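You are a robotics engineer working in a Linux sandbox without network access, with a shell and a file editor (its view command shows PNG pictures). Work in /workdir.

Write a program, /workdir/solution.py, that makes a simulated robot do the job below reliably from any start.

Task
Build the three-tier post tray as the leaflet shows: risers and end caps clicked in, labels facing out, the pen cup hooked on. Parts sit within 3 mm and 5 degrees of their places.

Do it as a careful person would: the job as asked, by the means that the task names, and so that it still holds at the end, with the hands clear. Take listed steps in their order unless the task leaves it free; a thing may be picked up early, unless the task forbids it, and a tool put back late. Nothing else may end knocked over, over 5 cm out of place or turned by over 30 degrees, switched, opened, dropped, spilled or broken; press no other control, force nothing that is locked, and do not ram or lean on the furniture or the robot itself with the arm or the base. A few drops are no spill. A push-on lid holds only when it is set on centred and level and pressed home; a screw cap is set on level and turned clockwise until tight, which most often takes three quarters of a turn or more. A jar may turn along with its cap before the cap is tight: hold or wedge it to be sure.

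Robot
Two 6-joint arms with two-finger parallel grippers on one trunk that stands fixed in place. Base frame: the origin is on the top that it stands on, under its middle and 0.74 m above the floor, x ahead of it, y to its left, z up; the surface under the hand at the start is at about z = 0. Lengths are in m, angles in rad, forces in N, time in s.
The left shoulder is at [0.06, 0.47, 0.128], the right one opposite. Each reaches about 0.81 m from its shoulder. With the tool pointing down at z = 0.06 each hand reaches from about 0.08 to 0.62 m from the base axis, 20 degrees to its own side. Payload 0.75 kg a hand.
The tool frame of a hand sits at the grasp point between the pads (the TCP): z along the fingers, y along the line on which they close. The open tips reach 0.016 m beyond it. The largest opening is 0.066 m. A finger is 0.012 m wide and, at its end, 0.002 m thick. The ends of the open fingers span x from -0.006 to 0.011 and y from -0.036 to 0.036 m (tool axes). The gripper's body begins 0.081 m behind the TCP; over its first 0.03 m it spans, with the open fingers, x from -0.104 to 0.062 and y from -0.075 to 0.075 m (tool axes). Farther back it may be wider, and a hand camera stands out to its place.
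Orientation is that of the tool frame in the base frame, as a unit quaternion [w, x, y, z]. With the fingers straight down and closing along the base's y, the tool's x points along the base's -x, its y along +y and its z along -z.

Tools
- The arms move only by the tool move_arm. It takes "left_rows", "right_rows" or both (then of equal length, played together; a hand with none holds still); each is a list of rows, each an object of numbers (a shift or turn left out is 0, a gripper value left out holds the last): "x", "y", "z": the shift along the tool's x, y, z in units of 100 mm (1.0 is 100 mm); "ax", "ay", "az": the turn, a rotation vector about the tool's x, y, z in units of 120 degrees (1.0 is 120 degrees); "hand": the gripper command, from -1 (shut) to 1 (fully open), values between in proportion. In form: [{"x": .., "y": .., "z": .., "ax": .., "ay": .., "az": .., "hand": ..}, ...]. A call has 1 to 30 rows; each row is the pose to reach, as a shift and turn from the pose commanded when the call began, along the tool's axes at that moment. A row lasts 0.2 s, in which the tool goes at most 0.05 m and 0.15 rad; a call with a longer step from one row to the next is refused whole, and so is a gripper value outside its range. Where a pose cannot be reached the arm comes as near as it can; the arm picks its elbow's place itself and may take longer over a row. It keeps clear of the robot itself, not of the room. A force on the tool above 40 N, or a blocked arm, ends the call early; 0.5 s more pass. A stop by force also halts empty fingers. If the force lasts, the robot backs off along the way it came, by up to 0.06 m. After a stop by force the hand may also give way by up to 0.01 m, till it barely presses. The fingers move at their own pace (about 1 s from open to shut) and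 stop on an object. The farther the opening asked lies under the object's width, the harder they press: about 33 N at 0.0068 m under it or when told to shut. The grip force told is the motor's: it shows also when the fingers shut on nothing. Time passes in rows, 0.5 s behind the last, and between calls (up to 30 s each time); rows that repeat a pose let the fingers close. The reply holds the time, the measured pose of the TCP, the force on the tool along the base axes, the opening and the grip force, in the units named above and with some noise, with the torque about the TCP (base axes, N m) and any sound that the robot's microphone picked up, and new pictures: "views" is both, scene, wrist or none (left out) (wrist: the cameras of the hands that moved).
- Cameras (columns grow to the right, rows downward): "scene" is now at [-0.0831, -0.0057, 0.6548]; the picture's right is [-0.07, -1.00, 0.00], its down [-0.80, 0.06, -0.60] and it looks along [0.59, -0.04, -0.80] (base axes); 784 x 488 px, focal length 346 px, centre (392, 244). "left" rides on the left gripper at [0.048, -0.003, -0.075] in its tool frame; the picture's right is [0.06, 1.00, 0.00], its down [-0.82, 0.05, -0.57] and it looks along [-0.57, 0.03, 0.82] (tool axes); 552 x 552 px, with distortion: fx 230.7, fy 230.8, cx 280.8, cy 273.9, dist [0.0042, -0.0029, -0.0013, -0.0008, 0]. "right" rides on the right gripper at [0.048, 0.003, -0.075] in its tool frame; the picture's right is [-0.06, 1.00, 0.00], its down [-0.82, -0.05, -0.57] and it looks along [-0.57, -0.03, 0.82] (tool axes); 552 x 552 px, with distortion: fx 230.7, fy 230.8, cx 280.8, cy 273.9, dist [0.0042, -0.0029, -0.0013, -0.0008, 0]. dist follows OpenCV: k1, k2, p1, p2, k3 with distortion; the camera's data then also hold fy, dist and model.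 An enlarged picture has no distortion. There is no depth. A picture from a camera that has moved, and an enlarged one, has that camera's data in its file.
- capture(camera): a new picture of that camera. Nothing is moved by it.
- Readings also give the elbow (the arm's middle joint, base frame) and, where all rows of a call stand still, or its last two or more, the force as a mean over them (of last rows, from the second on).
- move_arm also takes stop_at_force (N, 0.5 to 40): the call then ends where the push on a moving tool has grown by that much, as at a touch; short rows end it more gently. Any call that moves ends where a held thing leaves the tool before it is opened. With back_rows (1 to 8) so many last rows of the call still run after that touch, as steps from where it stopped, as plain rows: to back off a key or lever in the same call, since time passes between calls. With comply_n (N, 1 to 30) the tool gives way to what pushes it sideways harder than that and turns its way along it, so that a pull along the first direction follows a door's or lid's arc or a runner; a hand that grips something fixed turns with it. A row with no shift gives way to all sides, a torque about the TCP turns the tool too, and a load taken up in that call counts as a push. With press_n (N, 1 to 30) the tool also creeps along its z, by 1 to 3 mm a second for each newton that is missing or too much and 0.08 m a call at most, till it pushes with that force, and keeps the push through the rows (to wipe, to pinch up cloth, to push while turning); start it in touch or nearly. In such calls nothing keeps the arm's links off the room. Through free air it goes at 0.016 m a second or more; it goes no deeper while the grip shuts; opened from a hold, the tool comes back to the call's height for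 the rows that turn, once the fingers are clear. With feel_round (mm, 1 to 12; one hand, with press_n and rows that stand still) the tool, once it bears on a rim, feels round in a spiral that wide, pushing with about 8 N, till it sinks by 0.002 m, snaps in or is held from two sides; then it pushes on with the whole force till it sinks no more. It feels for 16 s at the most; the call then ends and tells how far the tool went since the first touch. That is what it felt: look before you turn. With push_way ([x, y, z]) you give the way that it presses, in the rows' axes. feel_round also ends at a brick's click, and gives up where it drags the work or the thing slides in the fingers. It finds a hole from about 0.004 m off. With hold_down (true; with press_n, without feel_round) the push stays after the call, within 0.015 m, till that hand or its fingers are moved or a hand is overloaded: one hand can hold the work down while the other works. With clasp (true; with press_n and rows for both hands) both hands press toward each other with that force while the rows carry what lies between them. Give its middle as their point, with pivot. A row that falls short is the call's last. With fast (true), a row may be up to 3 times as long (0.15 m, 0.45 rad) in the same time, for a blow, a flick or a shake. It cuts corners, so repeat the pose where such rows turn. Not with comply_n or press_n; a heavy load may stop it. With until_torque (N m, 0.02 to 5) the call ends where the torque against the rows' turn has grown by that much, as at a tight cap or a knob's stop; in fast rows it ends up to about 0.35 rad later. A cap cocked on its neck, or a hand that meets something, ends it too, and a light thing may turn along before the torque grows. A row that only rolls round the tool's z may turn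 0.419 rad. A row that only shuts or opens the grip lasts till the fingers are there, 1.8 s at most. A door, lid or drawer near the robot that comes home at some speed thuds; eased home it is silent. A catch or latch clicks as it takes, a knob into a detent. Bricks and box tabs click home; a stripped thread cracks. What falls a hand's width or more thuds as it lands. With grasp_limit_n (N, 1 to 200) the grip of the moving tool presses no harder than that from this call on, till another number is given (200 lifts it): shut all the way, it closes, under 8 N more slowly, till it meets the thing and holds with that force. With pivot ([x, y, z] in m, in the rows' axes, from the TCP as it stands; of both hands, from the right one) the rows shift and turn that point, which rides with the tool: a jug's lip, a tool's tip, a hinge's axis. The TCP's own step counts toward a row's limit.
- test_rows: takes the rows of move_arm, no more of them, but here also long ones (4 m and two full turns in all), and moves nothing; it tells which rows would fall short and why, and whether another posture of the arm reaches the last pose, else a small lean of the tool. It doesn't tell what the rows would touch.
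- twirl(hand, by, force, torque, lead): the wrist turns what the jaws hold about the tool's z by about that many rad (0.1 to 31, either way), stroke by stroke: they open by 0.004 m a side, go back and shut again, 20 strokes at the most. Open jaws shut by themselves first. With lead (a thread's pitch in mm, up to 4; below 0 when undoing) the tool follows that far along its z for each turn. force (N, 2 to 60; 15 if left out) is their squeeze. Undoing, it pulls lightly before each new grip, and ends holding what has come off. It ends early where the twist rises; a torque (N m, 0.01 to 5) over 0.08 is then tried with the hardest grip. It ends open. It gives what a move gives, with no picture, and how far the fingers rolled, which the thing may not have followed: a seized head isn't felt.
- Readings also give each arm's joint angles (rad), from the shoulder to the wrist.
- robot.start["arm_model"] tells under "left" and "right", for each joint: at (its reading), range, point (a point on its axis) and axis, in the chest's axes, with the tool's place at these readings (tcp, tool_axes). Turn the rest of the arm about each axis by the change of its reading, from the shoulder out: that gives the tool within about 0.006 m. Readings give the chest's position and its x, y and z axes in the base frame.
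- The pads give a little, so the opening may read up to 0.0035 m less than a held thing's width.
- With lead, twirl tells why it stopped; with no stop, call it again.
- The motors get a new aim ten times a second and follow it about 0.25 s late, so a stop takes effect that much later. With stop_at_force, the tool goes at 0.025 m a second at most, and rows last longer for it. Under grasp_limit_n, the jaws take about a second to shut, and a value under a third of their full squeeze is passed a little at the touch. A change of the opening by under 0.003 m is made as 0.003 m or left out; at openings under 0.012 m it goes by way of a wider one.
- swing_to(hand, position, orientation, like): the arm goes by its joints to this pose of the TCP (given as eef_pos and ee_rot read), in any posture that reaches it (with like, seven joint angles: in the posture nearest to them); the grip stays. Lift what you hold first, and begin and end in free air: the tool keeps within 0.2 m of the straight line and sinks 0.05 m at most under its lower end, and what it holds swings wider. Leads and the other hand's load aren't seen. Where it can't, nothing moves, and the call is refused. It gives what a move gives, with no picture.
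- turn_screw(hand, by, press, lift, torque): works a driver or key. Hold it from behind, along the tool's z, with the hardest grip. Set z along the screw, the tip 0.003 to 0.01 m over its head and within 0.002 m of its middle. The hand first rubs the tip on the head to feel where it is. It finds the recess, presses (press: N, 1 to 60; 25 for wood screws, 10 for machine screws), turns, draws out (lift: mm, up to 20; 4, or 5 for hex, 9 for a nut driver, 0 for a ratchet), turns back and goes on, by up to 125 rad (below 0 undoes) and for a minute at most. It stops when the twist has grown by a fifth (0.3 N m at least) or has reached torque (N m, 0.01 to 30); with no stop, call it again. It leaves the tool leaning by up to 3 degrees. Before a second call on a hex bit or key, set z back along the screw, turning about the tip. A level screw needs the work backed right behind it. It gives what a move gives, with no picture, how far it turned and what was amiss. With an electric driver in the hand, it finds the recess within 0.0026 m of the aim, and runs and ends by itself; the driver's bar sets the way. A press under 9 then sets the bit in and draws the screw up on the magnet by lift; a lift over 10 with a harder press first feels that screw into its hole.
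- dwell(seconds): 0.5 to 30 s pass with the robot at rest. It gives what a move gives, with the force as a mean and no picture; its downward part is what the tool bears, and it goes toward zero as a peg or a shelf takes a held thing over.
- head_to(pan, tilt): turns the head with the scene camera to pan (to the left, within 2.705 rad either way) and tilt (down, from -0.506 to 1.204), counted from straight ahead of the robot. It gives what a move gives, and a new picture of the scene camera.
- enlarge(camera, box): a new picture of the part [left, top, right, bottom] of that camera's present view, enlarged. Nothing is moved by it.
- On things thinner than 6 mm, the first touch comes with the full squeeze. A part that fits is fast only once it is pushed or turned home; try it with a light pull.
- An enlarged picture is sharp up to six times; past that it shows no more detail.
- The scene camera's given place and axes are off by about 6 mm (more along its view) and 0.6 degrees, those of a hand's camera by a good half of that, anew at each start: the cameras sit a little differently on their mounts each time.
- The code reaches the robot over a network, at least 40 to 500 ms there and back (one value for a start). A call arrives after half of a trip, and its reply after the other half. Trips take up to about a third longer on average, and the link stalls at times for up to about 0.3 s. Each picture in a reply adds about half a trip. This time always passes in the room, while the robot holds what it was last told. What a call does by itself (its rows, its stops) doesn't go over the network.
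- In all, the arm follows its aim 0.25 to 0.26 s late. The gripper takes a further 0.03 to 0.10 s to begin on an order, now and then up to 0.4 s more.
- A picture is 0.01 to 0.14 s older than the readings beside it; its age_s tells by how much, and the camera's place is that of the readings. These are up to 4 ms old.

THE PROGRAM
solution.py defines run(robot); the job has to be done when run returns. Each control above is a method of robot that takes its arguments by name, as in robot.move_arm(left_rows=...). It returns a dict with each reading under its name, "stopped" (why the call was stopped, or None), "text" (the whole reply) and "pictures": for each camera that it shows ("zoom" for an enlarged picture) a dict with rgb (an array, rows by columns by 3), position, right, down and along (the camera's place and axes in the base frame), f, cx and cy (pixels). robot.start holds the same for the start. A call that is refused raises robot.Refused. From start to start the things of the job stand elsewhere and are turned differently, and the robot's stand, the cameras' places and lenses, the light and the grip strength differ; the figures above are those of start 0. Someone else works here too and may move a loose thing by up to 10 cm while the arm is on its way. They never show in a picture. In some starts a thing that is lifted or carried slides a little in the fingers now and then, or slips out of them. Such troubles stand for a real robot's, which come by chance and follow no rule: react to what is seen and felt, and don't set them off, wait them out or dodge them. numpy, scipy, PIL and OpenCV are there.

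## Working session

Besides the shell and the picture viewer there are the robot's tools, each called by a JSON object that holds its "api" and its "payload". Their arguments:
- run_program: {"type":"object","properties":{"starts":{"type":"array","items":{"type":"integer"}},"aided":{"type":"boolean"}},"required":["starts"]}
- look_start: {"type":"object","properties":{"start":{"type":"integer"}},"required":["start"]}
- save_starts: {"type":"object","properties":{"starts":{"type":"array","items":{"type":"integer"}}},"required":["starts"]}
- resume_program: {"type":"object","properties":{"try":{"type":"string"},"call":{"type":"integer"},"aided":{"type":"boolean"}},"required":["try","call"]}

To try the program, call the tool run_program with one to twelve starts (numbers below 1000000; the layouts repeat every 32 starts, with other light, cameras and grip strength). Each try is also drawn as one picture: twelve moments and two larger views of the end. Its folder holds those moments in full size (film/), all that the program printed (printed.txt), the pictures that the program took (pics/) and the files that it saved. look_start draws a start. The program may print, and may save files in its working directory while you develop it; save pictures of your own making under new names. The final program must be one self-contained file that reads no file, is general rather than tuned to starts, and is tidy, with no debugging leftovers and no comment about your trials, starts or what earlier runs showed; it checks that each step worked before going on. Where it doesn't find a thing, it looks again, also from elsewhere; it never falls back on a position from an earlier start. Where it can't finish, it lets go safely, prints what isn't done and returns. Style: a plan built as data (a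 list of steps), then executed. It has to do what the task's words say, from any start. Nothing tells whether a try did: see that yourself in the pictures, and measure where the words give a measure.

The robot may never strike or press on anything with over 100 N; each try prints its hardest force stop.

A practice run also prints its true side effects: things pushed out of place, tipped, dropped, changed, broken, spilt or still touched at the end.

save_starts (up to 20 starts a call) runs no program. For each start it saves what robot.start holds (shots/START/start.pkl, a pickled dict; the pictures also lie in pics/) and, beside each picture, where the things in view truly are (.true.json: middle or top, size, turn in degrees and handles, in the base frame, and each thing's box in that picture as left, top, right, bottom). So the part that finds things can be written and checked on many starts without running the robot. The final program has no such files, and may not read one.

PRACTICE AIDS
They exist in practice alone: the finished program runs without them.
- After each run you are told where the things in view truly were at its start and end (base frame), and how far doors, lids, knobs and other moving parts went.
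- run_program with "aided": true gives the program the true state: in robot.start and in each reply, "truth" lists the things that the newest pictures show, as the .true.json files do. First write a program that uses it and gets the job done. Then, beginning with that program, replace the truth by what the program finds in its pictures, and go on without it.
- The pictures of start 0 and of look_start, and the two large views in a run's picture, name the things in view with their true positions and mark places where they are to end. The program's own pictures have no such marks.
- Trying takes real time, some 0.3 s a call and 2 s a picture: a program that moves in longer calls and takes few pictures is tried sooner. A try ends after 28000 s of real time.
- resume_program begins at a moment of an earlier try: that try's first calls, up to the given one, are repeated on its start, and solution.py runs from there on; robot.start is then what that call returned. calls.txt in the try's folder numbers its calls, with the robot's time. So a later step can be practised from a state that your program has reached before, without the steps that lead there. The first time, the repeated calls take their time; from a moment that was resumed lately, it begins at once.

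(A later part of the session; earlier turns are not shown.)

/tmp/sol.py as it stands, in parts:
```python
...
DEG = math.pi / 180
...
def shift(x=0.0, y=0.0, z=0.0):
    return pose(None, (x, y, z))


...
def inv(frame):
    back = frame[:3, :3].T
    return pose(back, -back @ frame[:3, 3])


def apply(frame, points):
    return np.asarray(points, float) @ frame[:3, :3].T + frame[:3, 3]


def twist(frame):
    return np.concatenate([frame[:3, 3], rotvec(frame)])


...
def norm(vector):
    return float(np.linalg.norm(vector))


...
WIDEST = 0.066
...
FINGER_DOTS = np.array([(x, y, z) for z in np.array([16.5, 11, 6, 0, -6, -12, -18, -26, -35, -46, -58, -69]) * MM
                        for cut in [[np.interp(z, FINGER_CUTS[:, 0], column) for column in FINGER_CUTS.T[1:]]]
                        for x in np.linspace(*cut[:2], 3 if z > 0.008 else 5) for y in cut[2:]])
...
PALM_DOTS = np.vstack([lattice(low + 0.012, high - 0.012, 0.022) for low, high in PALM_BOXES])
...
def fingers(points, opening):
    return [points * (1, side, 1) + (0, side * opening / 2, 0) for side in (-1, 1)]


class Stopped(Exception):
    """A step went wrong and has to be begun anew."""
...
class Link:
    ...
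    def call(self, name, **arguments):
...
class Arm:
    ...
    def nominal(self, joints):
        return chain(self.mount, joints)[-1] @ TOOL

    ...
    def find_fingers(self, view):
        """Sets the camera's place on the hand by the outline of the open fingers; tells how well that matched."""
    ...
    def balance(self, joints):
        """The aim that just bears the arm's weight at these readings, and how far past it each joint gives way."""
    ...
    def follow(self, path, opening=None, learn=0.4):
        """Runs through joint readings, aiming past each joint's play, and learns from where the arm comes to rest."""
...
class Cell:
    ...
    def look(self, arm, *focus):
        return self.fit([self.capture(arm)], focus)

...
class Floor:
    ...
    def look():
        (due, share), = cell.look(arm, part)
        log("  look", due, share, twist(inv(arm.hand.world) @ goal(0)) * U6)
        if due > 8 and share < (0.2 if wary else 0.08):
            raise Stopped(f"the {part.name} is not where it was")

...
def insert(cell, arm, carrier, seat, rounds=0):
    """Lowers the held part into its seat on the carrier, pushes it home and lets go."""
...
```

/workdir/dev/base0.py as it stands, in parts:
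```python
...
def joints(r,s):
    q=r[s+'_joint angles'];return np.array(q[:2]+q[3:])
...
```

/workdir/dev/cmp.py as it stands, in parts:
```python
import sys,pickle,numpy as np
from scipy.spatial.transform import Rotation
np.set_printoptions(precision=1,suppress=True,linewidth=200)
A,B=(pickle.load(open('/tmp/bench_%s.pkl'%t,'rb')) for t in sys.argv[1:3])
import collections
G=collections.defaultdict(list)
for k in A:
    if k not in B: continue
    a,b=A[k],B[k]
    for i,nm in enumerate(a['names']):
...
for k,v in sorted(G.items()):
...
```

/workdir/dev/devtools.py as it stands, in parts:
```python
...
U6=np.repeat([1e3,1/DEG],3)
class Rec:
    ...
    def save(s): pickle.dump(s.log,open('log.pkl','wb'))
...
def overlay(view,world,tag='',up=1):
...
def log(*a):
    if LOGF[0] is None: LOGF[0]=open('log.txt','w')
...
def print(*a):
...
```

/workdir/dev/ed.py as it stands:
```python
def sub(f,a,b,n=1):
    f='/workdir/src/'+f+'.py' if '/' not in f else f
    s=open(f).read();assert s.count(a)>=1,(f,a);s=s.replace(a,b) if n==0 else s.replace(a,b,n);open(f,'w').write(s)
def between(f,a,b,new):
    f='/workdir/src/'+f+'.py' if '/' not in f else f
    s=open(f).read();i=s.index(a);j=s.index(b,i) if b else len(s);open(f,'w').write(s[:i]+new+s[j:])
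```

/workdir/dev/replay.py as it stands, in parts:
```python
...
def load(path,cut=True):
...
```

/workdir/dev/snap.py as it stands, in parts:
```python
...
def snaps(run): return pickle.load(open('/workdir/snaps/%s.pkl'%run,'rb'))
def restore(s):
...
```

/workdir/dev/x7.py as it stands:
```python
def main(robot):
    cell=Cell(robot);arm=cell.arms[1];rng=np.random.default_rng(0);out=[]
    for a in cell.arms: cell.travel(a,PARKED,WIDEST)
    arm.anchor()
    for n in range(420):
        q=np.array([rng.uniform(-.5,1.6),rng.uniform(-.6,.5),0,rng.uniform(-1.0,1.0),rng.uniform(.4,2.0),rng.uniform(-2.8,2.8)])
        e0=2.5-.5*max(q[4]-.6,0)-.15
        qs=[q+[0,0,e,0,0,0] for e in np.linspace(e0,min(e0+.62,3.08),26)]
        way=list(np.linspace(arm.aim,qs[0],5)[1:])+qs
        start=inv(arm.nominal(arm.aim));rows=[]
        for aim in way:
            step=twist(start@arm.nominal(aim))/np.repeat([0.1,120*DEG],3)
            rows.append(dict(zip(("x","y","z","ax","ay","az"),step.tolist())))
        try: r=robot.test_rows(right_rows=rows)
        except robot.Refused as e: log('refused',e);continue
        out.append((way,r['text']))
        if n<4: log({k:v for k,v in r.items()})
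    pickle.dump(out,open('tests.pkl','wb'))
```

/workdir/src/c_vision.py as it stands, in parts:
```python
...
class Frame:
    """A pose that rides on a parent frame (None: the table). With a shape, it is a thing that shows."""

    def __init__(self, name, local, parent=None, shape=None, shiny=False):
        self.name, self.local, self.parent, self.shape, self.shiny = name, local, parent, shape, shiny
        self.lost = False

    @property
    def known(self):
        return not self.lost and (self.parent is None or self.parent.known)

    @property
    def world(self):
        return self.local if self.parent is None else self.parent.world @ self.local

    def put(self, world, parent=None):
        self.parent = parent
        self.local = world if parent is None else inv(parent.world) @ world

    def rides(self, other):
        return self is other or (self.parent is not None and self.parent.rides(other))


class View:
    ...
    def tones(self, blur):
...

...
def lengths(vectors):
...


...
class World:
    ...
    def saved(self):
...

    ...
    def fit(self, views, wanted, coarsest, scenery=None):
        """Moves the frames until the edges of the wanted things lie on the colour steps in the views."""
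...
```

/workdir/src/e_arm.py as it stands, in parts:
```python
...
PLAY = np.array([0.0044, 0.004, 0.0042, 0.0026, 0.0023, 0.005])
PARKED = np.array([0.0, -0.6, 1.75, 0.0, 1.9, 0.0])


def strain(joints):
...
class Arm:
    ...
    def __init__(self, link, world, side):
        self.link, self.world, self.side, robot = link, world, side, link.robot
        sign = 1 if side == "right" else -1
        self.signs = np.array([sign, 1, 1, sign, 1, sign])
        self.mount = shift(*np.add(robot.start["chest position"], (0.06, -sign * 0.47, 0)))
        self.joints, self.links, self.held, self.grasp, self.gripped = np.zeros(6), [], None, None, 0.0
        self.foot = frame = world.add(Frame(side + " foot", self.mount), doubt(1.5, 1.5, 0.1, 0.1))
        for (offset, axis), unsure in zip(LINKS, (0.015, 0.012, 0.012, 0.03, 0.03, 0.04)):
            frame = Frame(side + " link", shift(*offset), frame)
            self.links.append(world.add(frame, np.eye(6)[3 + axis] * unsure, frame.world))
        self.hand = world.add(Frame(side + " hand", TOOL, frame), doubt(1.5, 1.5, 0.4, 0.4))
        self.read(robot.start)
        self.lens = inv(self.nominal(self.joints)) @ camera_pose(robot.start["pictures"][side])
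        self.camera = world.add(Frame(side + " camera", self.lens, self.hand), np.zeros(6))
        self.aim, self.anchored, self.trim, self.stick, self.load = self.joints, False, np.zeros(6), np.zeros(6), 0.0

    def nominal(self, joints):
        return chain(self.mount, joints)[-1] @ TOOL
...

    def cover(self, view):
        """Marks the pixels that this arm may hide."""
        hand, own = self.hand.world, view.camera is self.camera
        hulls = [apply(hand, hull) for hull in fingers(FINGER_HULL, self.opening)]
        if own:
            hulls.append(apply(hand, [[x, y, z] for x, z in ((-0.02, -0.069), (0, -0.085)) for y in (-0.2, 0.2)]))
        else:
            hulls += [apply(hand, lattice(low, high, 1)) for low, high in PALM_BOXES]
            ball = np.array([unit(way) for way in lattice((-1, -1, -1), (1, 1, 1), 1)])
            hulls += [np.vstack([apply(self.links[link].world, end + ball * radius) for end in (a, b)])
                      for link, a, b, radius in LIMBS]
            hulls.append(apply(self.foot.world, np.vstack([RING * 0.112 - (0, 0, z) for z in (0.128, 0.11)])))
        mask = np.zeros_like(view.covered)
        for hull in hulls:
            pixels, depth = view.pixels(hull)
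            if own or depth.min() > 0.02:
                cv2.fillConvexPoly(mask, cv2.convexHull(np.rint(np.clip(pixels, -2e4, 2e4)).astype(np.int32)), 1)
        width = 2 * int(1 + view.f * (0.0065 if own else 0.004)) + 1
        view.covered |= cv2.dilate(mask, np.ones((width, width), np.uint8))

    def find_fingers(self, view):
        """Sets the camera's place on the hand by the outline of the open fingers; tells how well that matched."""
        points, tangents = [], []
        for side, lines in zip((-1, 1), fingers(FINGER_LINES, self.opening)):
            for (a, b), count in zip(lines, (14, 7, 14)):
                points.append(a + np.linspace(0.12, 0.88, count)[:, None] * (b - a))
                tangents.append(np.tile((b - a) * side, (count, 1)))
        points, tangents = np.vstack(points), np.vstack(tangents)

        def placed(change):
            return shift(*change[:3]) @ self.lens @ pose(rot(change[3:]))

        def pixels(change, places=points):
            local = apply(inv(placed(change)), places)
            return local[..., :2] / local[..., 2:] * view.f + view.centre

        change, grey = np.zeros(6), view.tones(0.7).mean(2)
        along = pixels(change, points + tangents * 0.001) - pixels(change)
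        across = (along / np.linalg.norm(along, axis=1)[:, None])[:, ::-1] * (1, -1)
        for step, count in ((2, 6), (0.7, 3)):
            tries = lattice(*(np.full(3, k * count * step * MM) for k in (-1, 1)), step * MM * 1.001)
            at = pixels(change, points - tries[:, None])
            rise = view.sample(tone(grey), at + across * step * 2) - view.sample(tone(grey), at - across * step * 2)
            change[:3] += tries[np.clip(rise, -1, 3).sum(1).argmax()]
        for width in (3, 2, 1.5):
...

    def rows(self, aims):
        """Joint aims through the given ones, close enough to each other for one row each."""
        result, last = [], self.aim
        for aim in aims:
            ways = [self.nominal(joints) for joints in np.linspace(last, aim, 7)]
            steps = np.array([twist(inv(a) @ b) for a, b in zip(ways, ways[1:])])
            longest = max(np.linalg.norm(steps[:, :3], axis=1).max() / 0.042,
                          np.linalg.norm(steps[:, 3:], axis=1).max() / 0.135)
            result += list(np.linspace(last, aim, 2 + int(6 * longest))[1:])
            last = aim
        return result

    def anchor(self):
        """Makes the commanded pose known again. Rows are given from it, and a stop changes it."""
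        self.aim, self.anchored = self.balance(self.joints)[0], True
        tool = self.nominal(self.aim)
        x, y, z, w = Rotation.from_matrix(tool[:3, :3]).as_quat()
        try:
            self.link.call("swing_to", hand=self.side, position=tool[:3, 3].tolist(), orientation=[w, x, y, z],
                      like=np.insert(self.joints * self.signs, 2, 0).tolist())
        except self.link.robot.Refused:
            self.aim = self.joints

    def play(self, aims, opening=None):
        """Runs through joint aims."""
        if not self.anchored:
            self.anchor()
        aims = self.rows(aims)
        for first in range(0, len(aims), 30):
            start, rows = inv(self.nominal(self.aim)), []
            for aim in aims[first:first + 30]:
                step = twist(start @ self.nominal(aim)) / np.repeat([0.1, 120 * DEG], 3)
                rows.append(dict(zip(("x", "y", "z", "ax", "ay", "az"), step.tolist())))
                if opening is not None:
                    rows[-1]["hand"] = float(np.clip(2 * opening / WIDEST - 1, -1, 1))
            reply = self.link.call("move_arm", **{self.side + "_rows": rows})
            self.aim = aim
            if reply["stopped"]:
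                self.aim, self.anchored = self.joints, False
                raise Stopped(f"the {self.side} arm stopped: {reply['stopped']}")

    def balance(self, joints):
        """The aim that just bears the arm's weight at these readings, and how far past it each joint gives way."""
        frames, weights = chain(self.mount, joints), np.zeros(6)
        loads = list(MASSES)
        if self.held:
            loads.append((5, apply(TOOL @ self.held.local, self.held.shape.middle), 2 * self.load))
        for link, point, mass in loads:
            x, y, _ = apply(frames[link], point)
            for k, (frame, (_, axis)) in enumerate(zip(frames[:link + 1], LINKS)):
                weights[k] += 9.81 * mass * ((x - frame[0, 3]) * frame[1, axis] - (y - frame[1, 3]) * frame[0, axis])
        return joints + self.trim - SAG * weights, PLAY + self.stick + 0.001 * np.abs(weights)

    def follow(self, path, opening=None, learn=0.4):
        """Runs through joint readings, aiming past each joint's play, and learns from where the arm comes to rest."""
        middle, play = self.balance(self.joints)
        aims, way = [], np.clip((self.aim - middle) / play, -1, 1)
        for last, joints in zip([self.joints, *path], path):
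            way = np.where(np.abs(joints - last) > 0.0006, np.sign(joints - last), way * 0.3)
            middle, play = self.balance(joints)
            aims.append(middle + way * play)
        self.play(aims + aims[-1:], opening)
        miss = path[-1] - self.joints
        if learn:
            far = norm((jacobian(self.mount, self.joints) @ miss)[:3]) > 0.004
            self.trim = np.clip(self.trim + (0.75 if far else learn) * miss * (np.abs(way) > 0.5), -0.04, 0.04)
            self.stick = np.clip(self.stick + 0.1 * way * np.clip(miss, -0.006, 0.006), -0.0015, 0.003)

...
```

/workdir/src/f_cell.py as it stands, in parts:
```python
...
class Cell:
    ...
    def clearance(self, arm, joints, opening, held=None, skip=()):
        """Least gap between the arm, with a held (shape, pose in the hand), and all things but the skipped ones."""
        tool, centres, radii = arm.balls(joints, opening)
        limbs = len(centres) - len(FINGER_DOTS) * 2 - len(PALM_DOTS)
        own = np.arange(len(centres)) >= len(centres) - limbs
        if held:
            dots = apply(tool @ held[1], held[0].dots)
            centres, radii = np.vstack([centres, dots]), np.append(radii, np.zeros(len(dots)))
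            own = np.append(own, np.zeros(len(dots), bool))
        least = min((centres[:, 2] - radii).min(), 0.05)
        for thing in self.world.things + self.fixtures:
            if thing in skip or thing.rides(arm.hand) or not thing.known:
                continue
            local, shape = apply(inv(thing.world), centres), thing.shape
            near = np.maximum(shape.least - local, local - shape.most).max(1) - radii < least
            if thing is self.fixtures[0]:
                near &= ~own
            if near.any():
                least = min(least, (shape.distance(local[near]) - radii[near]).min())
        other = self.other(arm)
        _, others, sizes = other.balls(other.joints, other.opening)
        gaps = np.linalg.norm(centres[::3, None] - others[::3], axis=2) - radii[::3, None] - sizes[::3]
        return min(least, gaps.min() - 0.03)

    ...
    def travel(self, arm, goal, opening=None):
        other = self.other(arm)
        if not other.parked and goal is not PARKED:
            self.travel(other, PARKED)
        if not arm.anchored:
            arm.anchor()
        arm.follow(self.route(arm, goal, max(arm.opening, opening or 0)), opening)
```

```bash
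cd /workdir/dev && cat > t22.py <<'E'
"""t22.py start:call[:index] ... : overlays of refits"""
from snap import *
rows=[]
for a in sys.argv[1:]:
    st,n,*i=a.split(':');S=[s for s in snaps(st if '_' in st else '015_start'+st) if s['n']==int(n)]
    c,views,focus=restore(S[int(i[0]) if i else 0]);r=c.fit(views,focus)
    arm=next((a for a in c.arms if a.held),None)
    print(a,[(round(x),round(y,2)) for x,y in r],arm and twist(arm.held.local@arm.grasp.tool)*U6)
    im=np.hstack([cv2.resize(overlay(v,c.world,a),None,fx=400/v.size[1],fy=400/v.size[1],interpolation=cv2.INTER_AREA) for v in views])
    rows.append(np.pad(im,((0,0),(0,1045-im.shape[1]),(0,0))))
if len(rows)%2: rows.append(rows[0]*0)
Image.fromarray(np.vstack([np.hstack(rows[k:k+2]) for k in range(0,len(rows),2)])).save('/tmp/m.jpg',quality=90)
E
python3 t22.py 14:49 16:75 18:56 6:49 14:489 9:446
```

```text
14:49 [(387, 0.29)] [ 0.46  1.04  4.77 -4.5   0.58 -1.38]
16:75 [(358, 0.3)] [ 4.56 -0.41 -1.96 -2.41 -1.06 -1.03]
18:56 [(273, 0.09)] [ 1.28  4.57 -1.85  7.23  0.7  -0.2 ]
6:49 [(293, 0.23)] [ 1.74 -1.05  3.09 -4.21 -1.47 -0.08]
14:489 [(714, 0.25)] [ 0.25  2.78 12.21  9.01 -0.89  0.25]
9:446 [(570, 0.18)] [ 6.87 -0.05 -1.29 -0.75 -0.12  0.13]
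```

View /tmp/m.jpg

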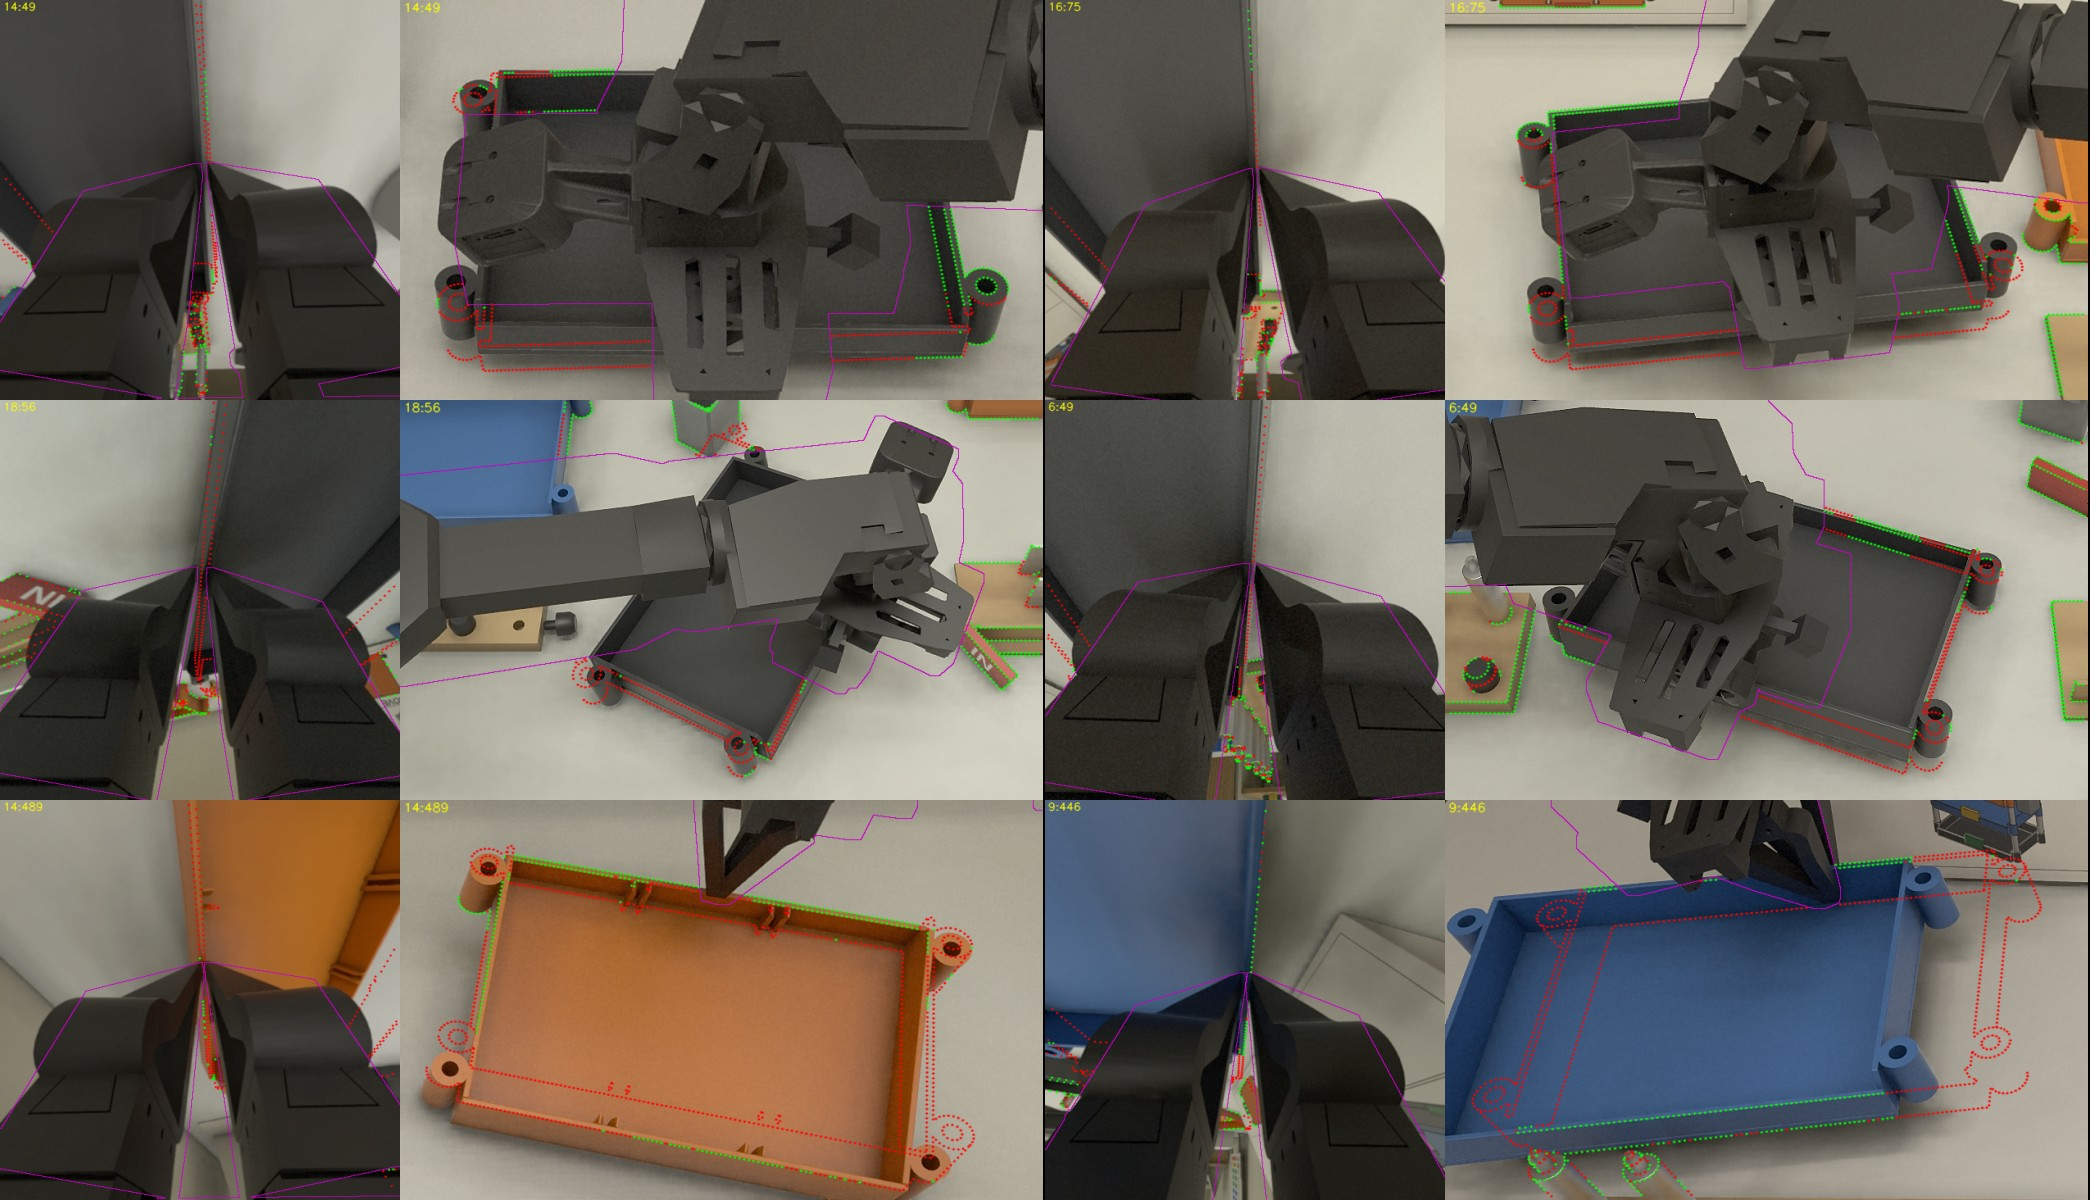

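```bash
cd /workdir && python3 - <<'E'
import sys;sys.path.insert(0,'dev')
from ed import *
between('f_cell','''        saved = world.saved()
        world.fit(views, wanted''','''    def look(self''','''        saved, tries = world.saved(), []
        for scale in [scale for scale in (3, 7) if 1.4 * scale < coarsest] + [min(coarsest, 12)]:
            world.restore(saved)
            world.fit(views, wanted, scale)
            shares = [world.support(*things)[1] for things in (wanted, focus or wanted)]
            tries.append((sum(shares), scale, {thing: world.support(thing) for thing in wanted}, world.saved()))
            if min(shares) > 0.5:
                break
        _, scale, support, fitted = max(tries, key=lambda each: each[0])
        world.restore(fitted)
        matched = [thing for thing, (due, share) in support.items() if share > 0.15 or due < 8]
        if len(matched) < len(wanted):
            world.restore(saved)
            world.fit(views, matched, scale)
        return [support.get(thing, (0, 0)) for thing in focus]

''')
E
cd dev && (python3 bench.py ms_tray tray &  python3 bench.py ms_all 7; wait); python3 cmp.py hue_tray ms_tray 3 0.4;  python3 cmp.py hue_all ms_all 2.5 0.2 | cut -c1-170
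```

```text
114 fits 191.75422549247742
295 fits 211.54383993148804
start0 52 black tray observe 0.55 -> 0.64 3.6 mm [ 5.6 -1.4 -0.1 -9.3 -1.9 -0.5] [ 1.1 -1.5 -0.7 -9.2 -0.3 -0.3]
start0 52 black tray observe 0.40 -> 0.65 3.7 mm [ 3.9 -1.   5.3 -6.  -0.8 -0.1] [ 0.9 -1.5 -0.2 -9.  -0.3 -0.3]
start1 73 black tray observe 0.45 -> 0.52 4.2 mm [ 2.9 -5.3  3.  -7.2 -5.  -0.5] [ 2.3 -5.6 -1.4 -7.8 -0.2 -0.3]
start1 461 orange tray observe 0.32 -> 0.32 0.0 mm [-5.5  6.  -9.4 11.  -0.6  0.6] [-5.5  6.  -9.4 11.  -0.6  0.6]
start1 461 orange tray observe 0.36 -> 0.36 0.5 mm [ -4.    6.2 -14.9  11.6  -2.7   0.7] [ -3.7   6.2 -15.3  11.6  -2.7   0.7]
start12 52 black tray observe 0.74 -> 0.72 4.5 mm [ 0.1 -4.9 -2.5 -8.7 -0.4 -0.3] [-0.7 -4.6  1.3 -8.9 -0.8 -0.7]
start14 49 black tray observe 0.29 -> 0.46 5.3 mm [ 0.5  1.   4.8 -4.5  0.6 -1.4] [-0.  -4.9 -2.2 -7.5 -0.3 -0. ]
start14 49 black tray observe 0.31 -> 0.46 7.0 mm [-0.9  1.5  9.4 -3.6  1.4 -1.1] [-0.4 -5.  -1.4 -7.7 -0.4 -0. ]
start14 52 black tray observe 0.39 -> 0.39 0.0 mm [ 1.2 -1.2  0.9 -7.7 -0.2 -0.1] [ 1.2 -1.2  0.9 -7.7 -0.2 -0.1]
start14 52 black tray observe 0.38 -> 0.39 1.0 mm [-2.9 -1.1  1.6 -7.6 -0.1 -0.1] [-3.6 -1.1  2.3 -7.6 -0.2 -0.1]
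start14 489 orange tray observe 0.25 -> 0.25 0.0 mm [ 0.3  2.8 12.2  9.  -0.9  0.3] [ 0.3  2.8 12.2  9.  -0.9  0.3]
start14 489 orange tray observe 0.25 -> 0.25 0.0 mm [-1.9  1.1 31.7  8.2 -0.9  0.2] [-1.9  1.1 31.7  8.2 -0.9  0.2]
start16 75 black tray observe 0.30 -> 0.30 0.0 mm [ 4.6 -0.4 -2.  -2.4 -1.1 -1. ] [ 4.6 -0.4 -2.  -2.4 -1.1 -1. ]
start16 75 black tray observe 0.34 -> 0.34 0.0 mm [ 0.3  2.  15.9 -2.7 -1.2  0.2] [ 0.3  2.  15.9 -2.7 -1.2  0.2]
start16 98 black tray observe 0.73 -> 0.74 4.1 mm [ 4.4 -3.   5.3 -2.4 -0.8 -0.4] [ 3.8 -4.8  3.6 -1.3 -0.1 -0.9]
start18 53 black tray observe 0.65 -> 0.71 5.9 mm [ 0.1  5.   1.7  9.   0.5 -0.1] [ 0.9  4.6 -1.8  7.3  0.9 -0.2]
start18 56 black tray observe 0.09 -> 0.09 0.0 mm [ 1.3  4.6 -1.8  7.2  0.7 -0.2] [ 1.3  4.6 -1.8  7.2  0.7 -0.2]
start18 56 black tray observe 0.11 -> 0.11 0.0 mm [ 1.3  4.6 -1.9  7.2  0.7 -0.2] [ 1.3  4.6 -1.9  7.2  0.7 -0.2]
start2 52 black tray observe 0.31 -> 0.38 5.4 mm [ 4.3 -2.7 -4.8 -4.8  0.8 -0.2] [-1.9 -2.6 -4.6 -4.9  2.3 -0.1]
start3 50 black tray observe 0.36 -> 0.36 0.0 mm [ 0.2  0.1  4.6 -5.8 -0.3 -0.6] [ 0.2  0.1  4.6 -5.8 -0.3 -0.6]
start3 50 black tray observe 0.36 -> 0.36 0.0 mm [ 0.1 -0.   4.8 -5.9 -0.3 -0.4] [ 0.1 -0.   4.8 -5.9 -0.3 -0.4]
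start3 53 black tray observe 0.34 -> 0.34 0.0 mm [-0.1 -1.9  0.1 -8.6 -1.1  0. ] [-0.1 -1.9  0.1 -8.6 -1.1  0. ]
start3 53 black tray observe 0.33 -> 0.36 5.2 mm [-0.1 -2.   1.6 -8.6 -1.1  0. ] [-3.6 -1.9  4.9 -8.6 -1.8 -0. ]
start4 57 black tray observe 0.56 -> 0.65 4.2 mm [ 2.1 -2.5  1.1 -5.3 -2.  -0.2] [-0.2 -3.5  0.  -8.5 -1.2 -0.8]
start4 57 black tray observe 0.69 -> 0.70 3.7 mm [ 1.6 -1.7 -0.  -8.8 -1.5  0. ] [-0.4 -3.4  0.6 -8.6 -1.4 -0.9]
start6 49 black tray observe 0.26 -> 0.51 3.6 mm [ 2.3 -1.3  7.6 -2.6  0.1 -0.9] [ 0.7 -4.2  4.9 -7.1 -0.1 -0.6]
start6 52 black tray observe 0.44 -> 0.63 5.3 mm [10.  -3.   0.6 -4.9 -1.2 -0.7] [ 3.8 -3.  -0.9 -4.8  0.6 -0.6]
start6 232 blue tray observe 0.23 -> 0.23 0.0 mm [ 2.4  1.7  4.  -0.7 -5.8  2. ] [ 2.4  1.7  4.  -0.7 -5.8  2. ]
start9 74 black tray observe 0.39 -> 0.43 3.3 mm [ 7.8 -4.9 -0.1 -7.4 -4.6 -0.4] [ 1.7 -4.8 -0.5 -7.6 -0.2 -0.2]
start9 446 blue tray observe 0.18 -> 0.18 1.2 mm [ 6.9 -0.  -1.3 -0.8 -0.1  0.1] [ 6.8 -0.2 -2.3 -0.7 -0.1  0.2]
start9 446 blue tray observe 0.19 -> 0.19 2.1 mm [11.  -0.1 -2.9 -0.7 -0.2  0.2] [12.7  0.  -1.8 -0.8 -0.3  0.2]
start9 450 blue tray observe 0.22 -> 0.22 0.0 mm [ 2.2  0.1 -1.  -3.3  0.5  0.6] [ 2.2  0.1 -1.  -3.3  0.5  0.6]
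('black tray', 'observe', 0) 46 share min/10%/med 0.09 0.30 0.49 -> 0.09 0.35 0.54 move med 0.23 90% 5.25
('black tray', 'observe', 1) 20 share min/10%/med 0.37 0.55 0.58 -> 0.37 0.55 0.58 move med 0.00 90% 0.16
('blue tray', 'observe', 0) 40 share min/10%/med 0.18 0.45 0.62 -> 0.18 0.45 0.62 move med 0.02 90% 0.16
('blue tray', 'observe', 1) 12 share min/10%/med 0.27 0.28 0.37 -> 0.27 0.28 0.37 move med 0.01 90% 0.17
('orange tray', 'observe', 0) 28 share min/10%/med 0.25 0.35 0.67 -> 0.25 0.35 0.67 move med 0.03 90% 0.20
time 156.04815493899997 183.68775584700006
start0 77 riser 6 look 0.05 -> 0.05 0.0 mm None None
start0 115 riser 6 look 0.08 -> 0.08 0.0 mm None None
start12 331 riser 1 observe 0.58 -> 0.71 3.3 mm [ 1.1 -0.1 -0.5 -0.4  5.8  0.3] [-0.3 -0.1  0.7 -0.4  0.5  0.2]
start14 57 black tray look 0.34 -> 0.40 11.8 mm None None
start16 98 black tray observe 0.73 -> 0.74 4.1 mm [ 4.4 -3.   5.3 -2.4 -0.8 -0.4] [ 3.8 -4.8  3.6 -1.3 -0.1 -0.9]
start16 162 riser 6 observe 0.18 -> 0.17 5.2 mm [-5.5  0.7  1.1  0.5  5.2 -0.3] [-0.   0.7 -3.3  0.6 -1.6 -0.3]
start16 178 riser 6 observe 0.16 -> 0.16 0.0 mm [ 0.8  0.7 -4.1  0.7  0.9 -0.4] [ 0.8  0.7 -4.1  0.7  0.9 -0.4]
start16 192 riser 6 observe 0.22 -> 0.25 3.5 mm [-2.2  0.7  0.1  0.7 12.6 -0.5] [ 0.7  0.7 -3.6  0.7  8.  -0.4]
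start16 225 riser 6 observe 0.22 -> 0.14 3.3 mm [ 0.5  0.8 -3.9  0.6 12.2 -0.4] [-1.7  0.8 -1.1  0.6 13.  -0.4]
start16 244 riser 6 look 0.04 -> 0.09 0.0 mm None None
start16 317 riser 5 observe 0.13 -> 0.14 0.0 mm [-0.6  0.  -0.1  0.   0.3  0. ] [-0.6  0.  -0.1  0.   0.3  0. ]
start16 332 riser 5 observe 0.17 -> 0.17 0.0 mm [-0.3  0.5 -1.5  0.9 -1.  -0.5] [-0.3  0.5 -1.5  0.9 -1.  -0.5]
start16 349 riser 5 observe 0.15 -> 0.19 1.4 mm [-0.6  0.5 -2.5  1.   5.6 -0.6] [ 0.8  0.5 -3.9  1.1  3.4 -0.6]
start16 363 riser 5 observe 0.19 -> 0.19 0.0 mm [ 1.4  0.5 -6.5  1.   2.6 -0.6] [ 1.4  0.5 -6.5  1.   2.6 -0.6]
start16 376 riser 5 observe 0.22 -> 0.26 3.6 mm [ 3.8  0.4 -3.   1.1  7.3 -0.6] [ 0.3  0.4 -4.8  1.1 10.8 -0.7]
start16 391 riser 5 look 0.08 -> 0.09 0.0 mm None None
start16 452 riser 5 look 0.06 -> 0.06 0.0 mm None None
start18 56 black tray observe 0.11 -> 0.11 0.0 mm [ 1.3  4.6 -1.9  7.2  0.7 -0.2] [ 1.3  4.6 -1.9  7.2  0.7 -0.2]
start2 58 black tray look 0.72 -> 0.52 6.0 mm None None
start3 58 black tray look 0.47 -> 0.49 9.3 mm None None
start4 41 black tray look 0.00 -> 0.00 0.0 mm None None
start4 57 black tray observe 0.56 -> 0.65 4.2 mm [ 2.1 -2.5  1.1 -5.3 -2.  -0.2] [-0.2 -3.5  0.  -8.5 -1.2 -0.8]
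start4 80 riser 6 observe 0.54 -> 0.67 2.6 mm [-3.6  0.1  1.8  0.   6.9 -0. ] [ 0.   0.1 -0.4  0.   1.2 -0. ]
start4 352 riser 1 observe 0.50 -> 0.74 5.1 mm [ 2.7  0.1 -3.8  0.1  6.6 -0.1] [ 0.3  0.1 -1.5  0.1  0.3 -0.1]
start6 260 blue tray observe 0.33 -> 0.43 5.5 mm [ 0.   1.7  3.5 -0.8 -0.8  1.7] [-4.3  1.8 -1.3 -0.7  4.9  1.8]
start6 294 blue tray observe 0.34 -> 0.42 7.4 mm [-1.   1.8  4.  -0.7  2.4  1.7] [-1.9  1.8 -2.7 -0.6  7.9  1.7]
start6 330 blue tray observe 0.34 -> 0.43 7.7 mm [-2.2  1.7  3.8 -0.6  5.5  1.7] [-3.4  1.7 -3.1 -0.6 11.1  1.7]
start9 446 blue tray observe 0.19 -> 0.19 2.1 mm [11.  -0.1 -2.9 -0.7 -0.2  0.2] [12.7  0.  -1.8 -0.8 -0.3  0.2]
('black tray', 'look', 0) 12 share min/10%/med 0.00 0.36 0.63 -> 0.00 0.41 0.58 move med 0.09 90% 8.97
('black tray', 'observe', 0) 7 share min/10%/med 0.11 0.25 0.51 -> 0.11 0.25 0.52 move med 0.00 90% 4.15
('black tray', 'observe', 1) 68 share min/10%/med 0.16 0.58 0.70 -> 0.16 0.57 0.70 move med 0.01 90% 0.08
('black tray', 'watch', 1) 5 share min/10%/med 0.61 0.68 0.78 -> 0.61 0.68 0.78 move med 0.00 90% 0.00
('blue tray', 'look', 0) 4 share min/10%/med 0.37 0.41 0.51 -> 0.37 0.41 0.51 move med 0.00 90% 0.00
('blue tray', 'observe', 0) 20 share min/10%/med 0.19 0.34 0.56 -> 0.19 0.41 0.56 move med 0.02 90% 5.69
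('blue tray', 'observe', 1) 57 share min/10%/med 0.24 0.34 0.64 -> 0.24 0.34 0.63 move med 0.01 90% 0.06
('blue tray', 'watch', 0) 1 share min/10%/med 0.67 0.67 0.67 -> 0.67 0.67 0.67 move med 0.00 90% 0.00
('blue tray', 'watch', 1) 11 share min/10%/med 0.26 0.59 0.67 -> 0.26 0.59 0.67 move med 0.00 90% 0.00
('divider', 'look', 0) 4 share min/10%/med 0.21 0.27 0.55 -> 0.21 0.27 0.55 move med 0.00 90% 0.00
('divider', 'observe', 0) 3 share min/10%/med 0.48 0.53 0.74 -> 0.48 0.53 0.75 move med 0.02 90% 0.14
('end cap', 'observe', 0) 1 share min/10%/med 0.21 0.21 0.21 -> 0.21 0.21 0.21 move med 0.23 90% 0.23
('green label', 'look', 0) 11 share min/10%/med 0.30 0.38 0.55 -> 0.30 0.38 0.55 move med 0.00 90% 0.00
('green label', 'observe', 0) 9 share min/10%/med 0.35 0.35 0.47 -> 0.35 0.36 0.52 move med 0.00 90% 0.27
('green label', 'watch', 0) 2 share min/10%/med 0.24 0.26 0.34 -> 0.24 0.26 0.34 move med 0.00 90% 0.00
('orange tray', 'look', 0) 2 share min/10%/med 0.49 0.50 0.53 -> 0.49 0.50 0.53 move med 0.00 90% 0.00
('orange tray', 'observe', 0) 10 share min/10%/med 0.32 0.34 0.70 -> 0.32 0.34 0.70 move med 0.00 90% 0.07
('orange tray', 'observe', 1) 4 share min/10%/med 0.36 0.42 0.63 -> 0.36 0.43 0.63 move med 0.03 90% 0.32
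('orange tray', 'watch', 0) 2 share min/10%/med 0.70 0.71 0.75 -> 0.70 0.71 0.75 move med 0.00 90% 0.00
('pen cup', 'look', 0) 2 share min/10%/med 0.35 0.36 0.43 -> 0.35 0.36 0.43 move med 0.09 90% 0.17
('red label', 'look', 0) 5 share min/10%/med 0.47 0.50 0.62 -> 0.47 0.50 0.62 move med 0.00 90% 0.05
('red label', 'observe', 0) 6 share min/10%/med 0.32 0.42 0.60 -> 0.33 0.42 0.60 move med 0.00 90% 0.05
('riser', 'look', 0) 57 share min/10%/med 0.04 0.30 0.49 -> 0.05 0.30 0.49 move med 0.00 90% 0.00
('riser', 'observe', 0) 111 share min/10%/med 0.13 0.34 0.59 -> 0.14 0.35 0.61 move med 0.03 90% 0.64
('riser', 'watch', 0) 9 share min/10%/med 0.64 0.67 0.72 -> 0.64 0.67 0.72 move med 0.00 90% 0.00
('yellow label', 'look', 0) 7 share min/10%/med 0.37 0.37 0.43 -> 0.37 0.37 0.43 move med 0.00 90% 0.00
('yellow label', 'observe', 0) 7 share min/10%/med 0.48 0.55 0.67 -> 0.48 0.55 0.67 move med 0.00 90% 0.42
('yellow label', 'watch', 0) 2 share min/10%/med 0.71 0.72 0.75 -> 0.71 0.72 0.75 move med 0.00 90% 0.00
time 182.19604372900017 212.35802899199987
```

```bash
cd /workdir && python3 - <<'E'
import pickle
L=pickle.load(open('runs/015_start3/log.pkl','rb'))
for i in (471,477): print([(k,v) for k,v in L[i-1][2].items() if 'reach' in k],len(L[i-1][1]['right_rows']))
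import sys;sys.path.insert(0,'dev')
from ed import *
sub('e_arm','''PARKED = np.array([0.0, -0.6, 1.75, 0.0, 1.9, 0.0])
''','''PARKED = np.array([0.0, -0.6, 1.75, 0.0, 1.9, 0.0])
BASE_RADIUS, BASE_HEIGHT = 0.121, 0.091
''')
sub('e_arm','''        self.aim, self.anchored, self.trim, self.stick, self.load = self.joints, False, np.zeros(6), np.zeros(6), 0.0
''','''        self.aim, self.anchored, self.trim, self.stick, self.load = self.joints, False, np.zeros(6), np.zeros(6), 0.0
        self.denied = []
''')
sub('e_arm','''    @property
    def offsets(self):''','''    @property
    def touching(self):
        """Whether something bears the hand up by more than the joints' friction could show."""
        return self.force[2] > 9

    @property
    def offsets(self):''')
sub('e_arm','''    def cover(self, view):''','''    def leeway(self, joints):
        """How far the hand is from where the robot does not take it: near the base, reckoned with open fingers,
        folded back on the upper arm, or where it has fallen short before."""
        gaps = [0.3 * (3.0 - joints[2] - 0.4 * joints[4])] + [0.3 * (norm(joints - aim) - 0.1) for aim in self.denied]
        tool = shift(*-self.mount[:2, 3]) @ self.nominal(joints)
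        if norm(tool[:3, 3]) < 0.35:
            for dots, radius in ((np.vstack(fingers(FINGER_DOTS, WIDEST)), 0), (PALM_DOTS, 0.012)):
                x, y, z = apply(tool, dots).T
                gaps.append(np.maximum(np.hypot(x, y) - BASE_RADIUS, z - BASE_HEIGHT).min() - radius)
        return min(gaps)

    def cover(self, view):''')
sub('e_arm','''    def find_fingers(self, view):
        """Sets the camera's place on the hand by the outline of the open fingers; tells how well that matched."""
        points, tangents = [], []''','''    def find_fingers(self, views):
        """The camera's place on the hand by the outline of the open fingers in some views, and how well that matched."""
        view, points, tangents = views[0], [], []''')
sub('e_arm','''np.zeros(6), view.tones(0.7).mean(2)''','''np.zeros(6), np.max([each.tones(0.7).mean(2) for each in views], axis=0)''')
between('e_arm','''    def rows(self, aims):''','''    def balance(self''','''    def rows(self, aims):
        """Joint aims through the given ones, close enough to each other for one row each; closer with a load."""
        result, last = [], self.aim
        for aim in aims:
            ways = [self.nominal(joints) for joints in np.linspace(last, aim, 7)]
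            steps = np.array([twist(inv(a) @ b) for a, b in zip(ways, ways[1:])])
            longest = max(lengths(steps[:, :3]).max() / 0.042, lengths(steps[:, 3:]).max() / 0.135)
            result += list(np.linspace(last, aim, 2 + int(6 * longest * (1 + 2 * self.load)))[1:])
            last = aim
        return result

    def anchor(self):
        """Makes the commanded pose known again. Rows are given from it, and a stop changes it."""
        aim = self.balance(self.joints)[0]
        tool = self.nominal(aim)
        x, y, z, w = Rotation.from_matrix(tool[:3, :3]).as_quat()
        try:
            self.link.call("swing_to", hand=self.side, position=tool[:3, 3].tolist(), orientation=[w, x, y, z],
                           like=np.insert(self.joints * self.signs, 2, 0).tolist())
            self.aim, self.anchored = aim, True
        except self.link.robot.Refused:
            self.anchored = False

    def play(self, aims, opening=None):
        """Runs through joint aims."""
        while aims:
            if not self.anchored:
                self.anchor()
            aims, start, rows = self.rows(aims), inv(self.nominal(self.aim)), []
            now, aims = aims[:30], aims[30:]
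            for aim in now:
                step = twist(start @ self.nominal(aim)) / np.repeat([0.1, 120 * DEG], 3)
                rows.append(dict(zip(("x", "y", "z", "ax", "ay", "az"), step.tolist())))
                if opening is not None:
                    rows[-1]["hand"] = float(np.clip(2 * opening / WIDEST - 1, -1, 1))
            reply = self.link.call("move_arm", **{self.side + "_rows": rows})
            self.aim = now[-1]
            if reply["stopped"]:
                self.aim, self.anchored = self.joints, False
                raise Stopped(f"the {self.side} arm stopped: {reply['stopped']}")
            if "out of reach" in reply["text"]:
                if self.leeway(self.aim) < 0.015 or norm(self.aim - self.joints) > 0.06:
                    self.denied.append(self.aim)
                self.aim, self.anchored = self.balance(self.joints)[0], False

''')
sub('e_arm','''        if self.held:
            loads.append''','''        if self.held:
            loads.append''')
sub('e_arm','''        middle, play = self.balance(self.joints)
        aims, way = []''','''        if not self.anchored:
            self.anchor()
        middle, play = self.balance(self.joints)
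        aims, way = []''')
sub('e_arm','''        if learn:
            far''','''        if learn and self.anchored and not self.touching:
            far''')
sub('f_cell','''        least = min((centres[:, 2] - radii).min(), 0.05)''','''        least = min((centres[:, 2] - radii).min(), arm.leeway(joints), 0.05)''')
sub('f_cell','''        if not arm.anchored:
            arm.anchor()
        arm.follow(''','''        arm.follow(''')
E
grep -n "load" src/*.py
```

```text
[('right hand out of reach, approached as far as the arm can', "row 18 (row 18: the arm would meet the robot's body; short by 0.007 m and 0.07 rad)")] 21
[('right hand out of reach, approached as far as the arm can', "row 4 (row 4: the arm would meet the robot's body; short by 0.008 m and 0.07 rad)")] 5
src/e_arm.py:116:        self.aim, self.anchored, self.trim, self.stick, self.load = self.joints, False, np.zeros(6), np.zeros(6), 0.0
src/e_arm.py:246:        """Joint aims through the given ones, close enough to each other for one row each; closer with a load."""
src/e_arm.py:252:            result += list(np.linspace(last, aim, 2 + int(6 * longest * (1 + 2 * self.load)))[1:])
src/e_arm.py:293:        loads = list(MASSES)
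src/e_arm.py:295:            loads.append((5, apply(TOOL @ self.held.local, self.held.shape.middle), 2 * self.load))
src/e_arm.py:296:        for link, point, mass in loads:
src/i_skills.py:65:    arm.load = float(np.clip(-arm.force[2] - 4.5, 0, 7)) / 9.81 if part.kind is TRAY else 0.02
```

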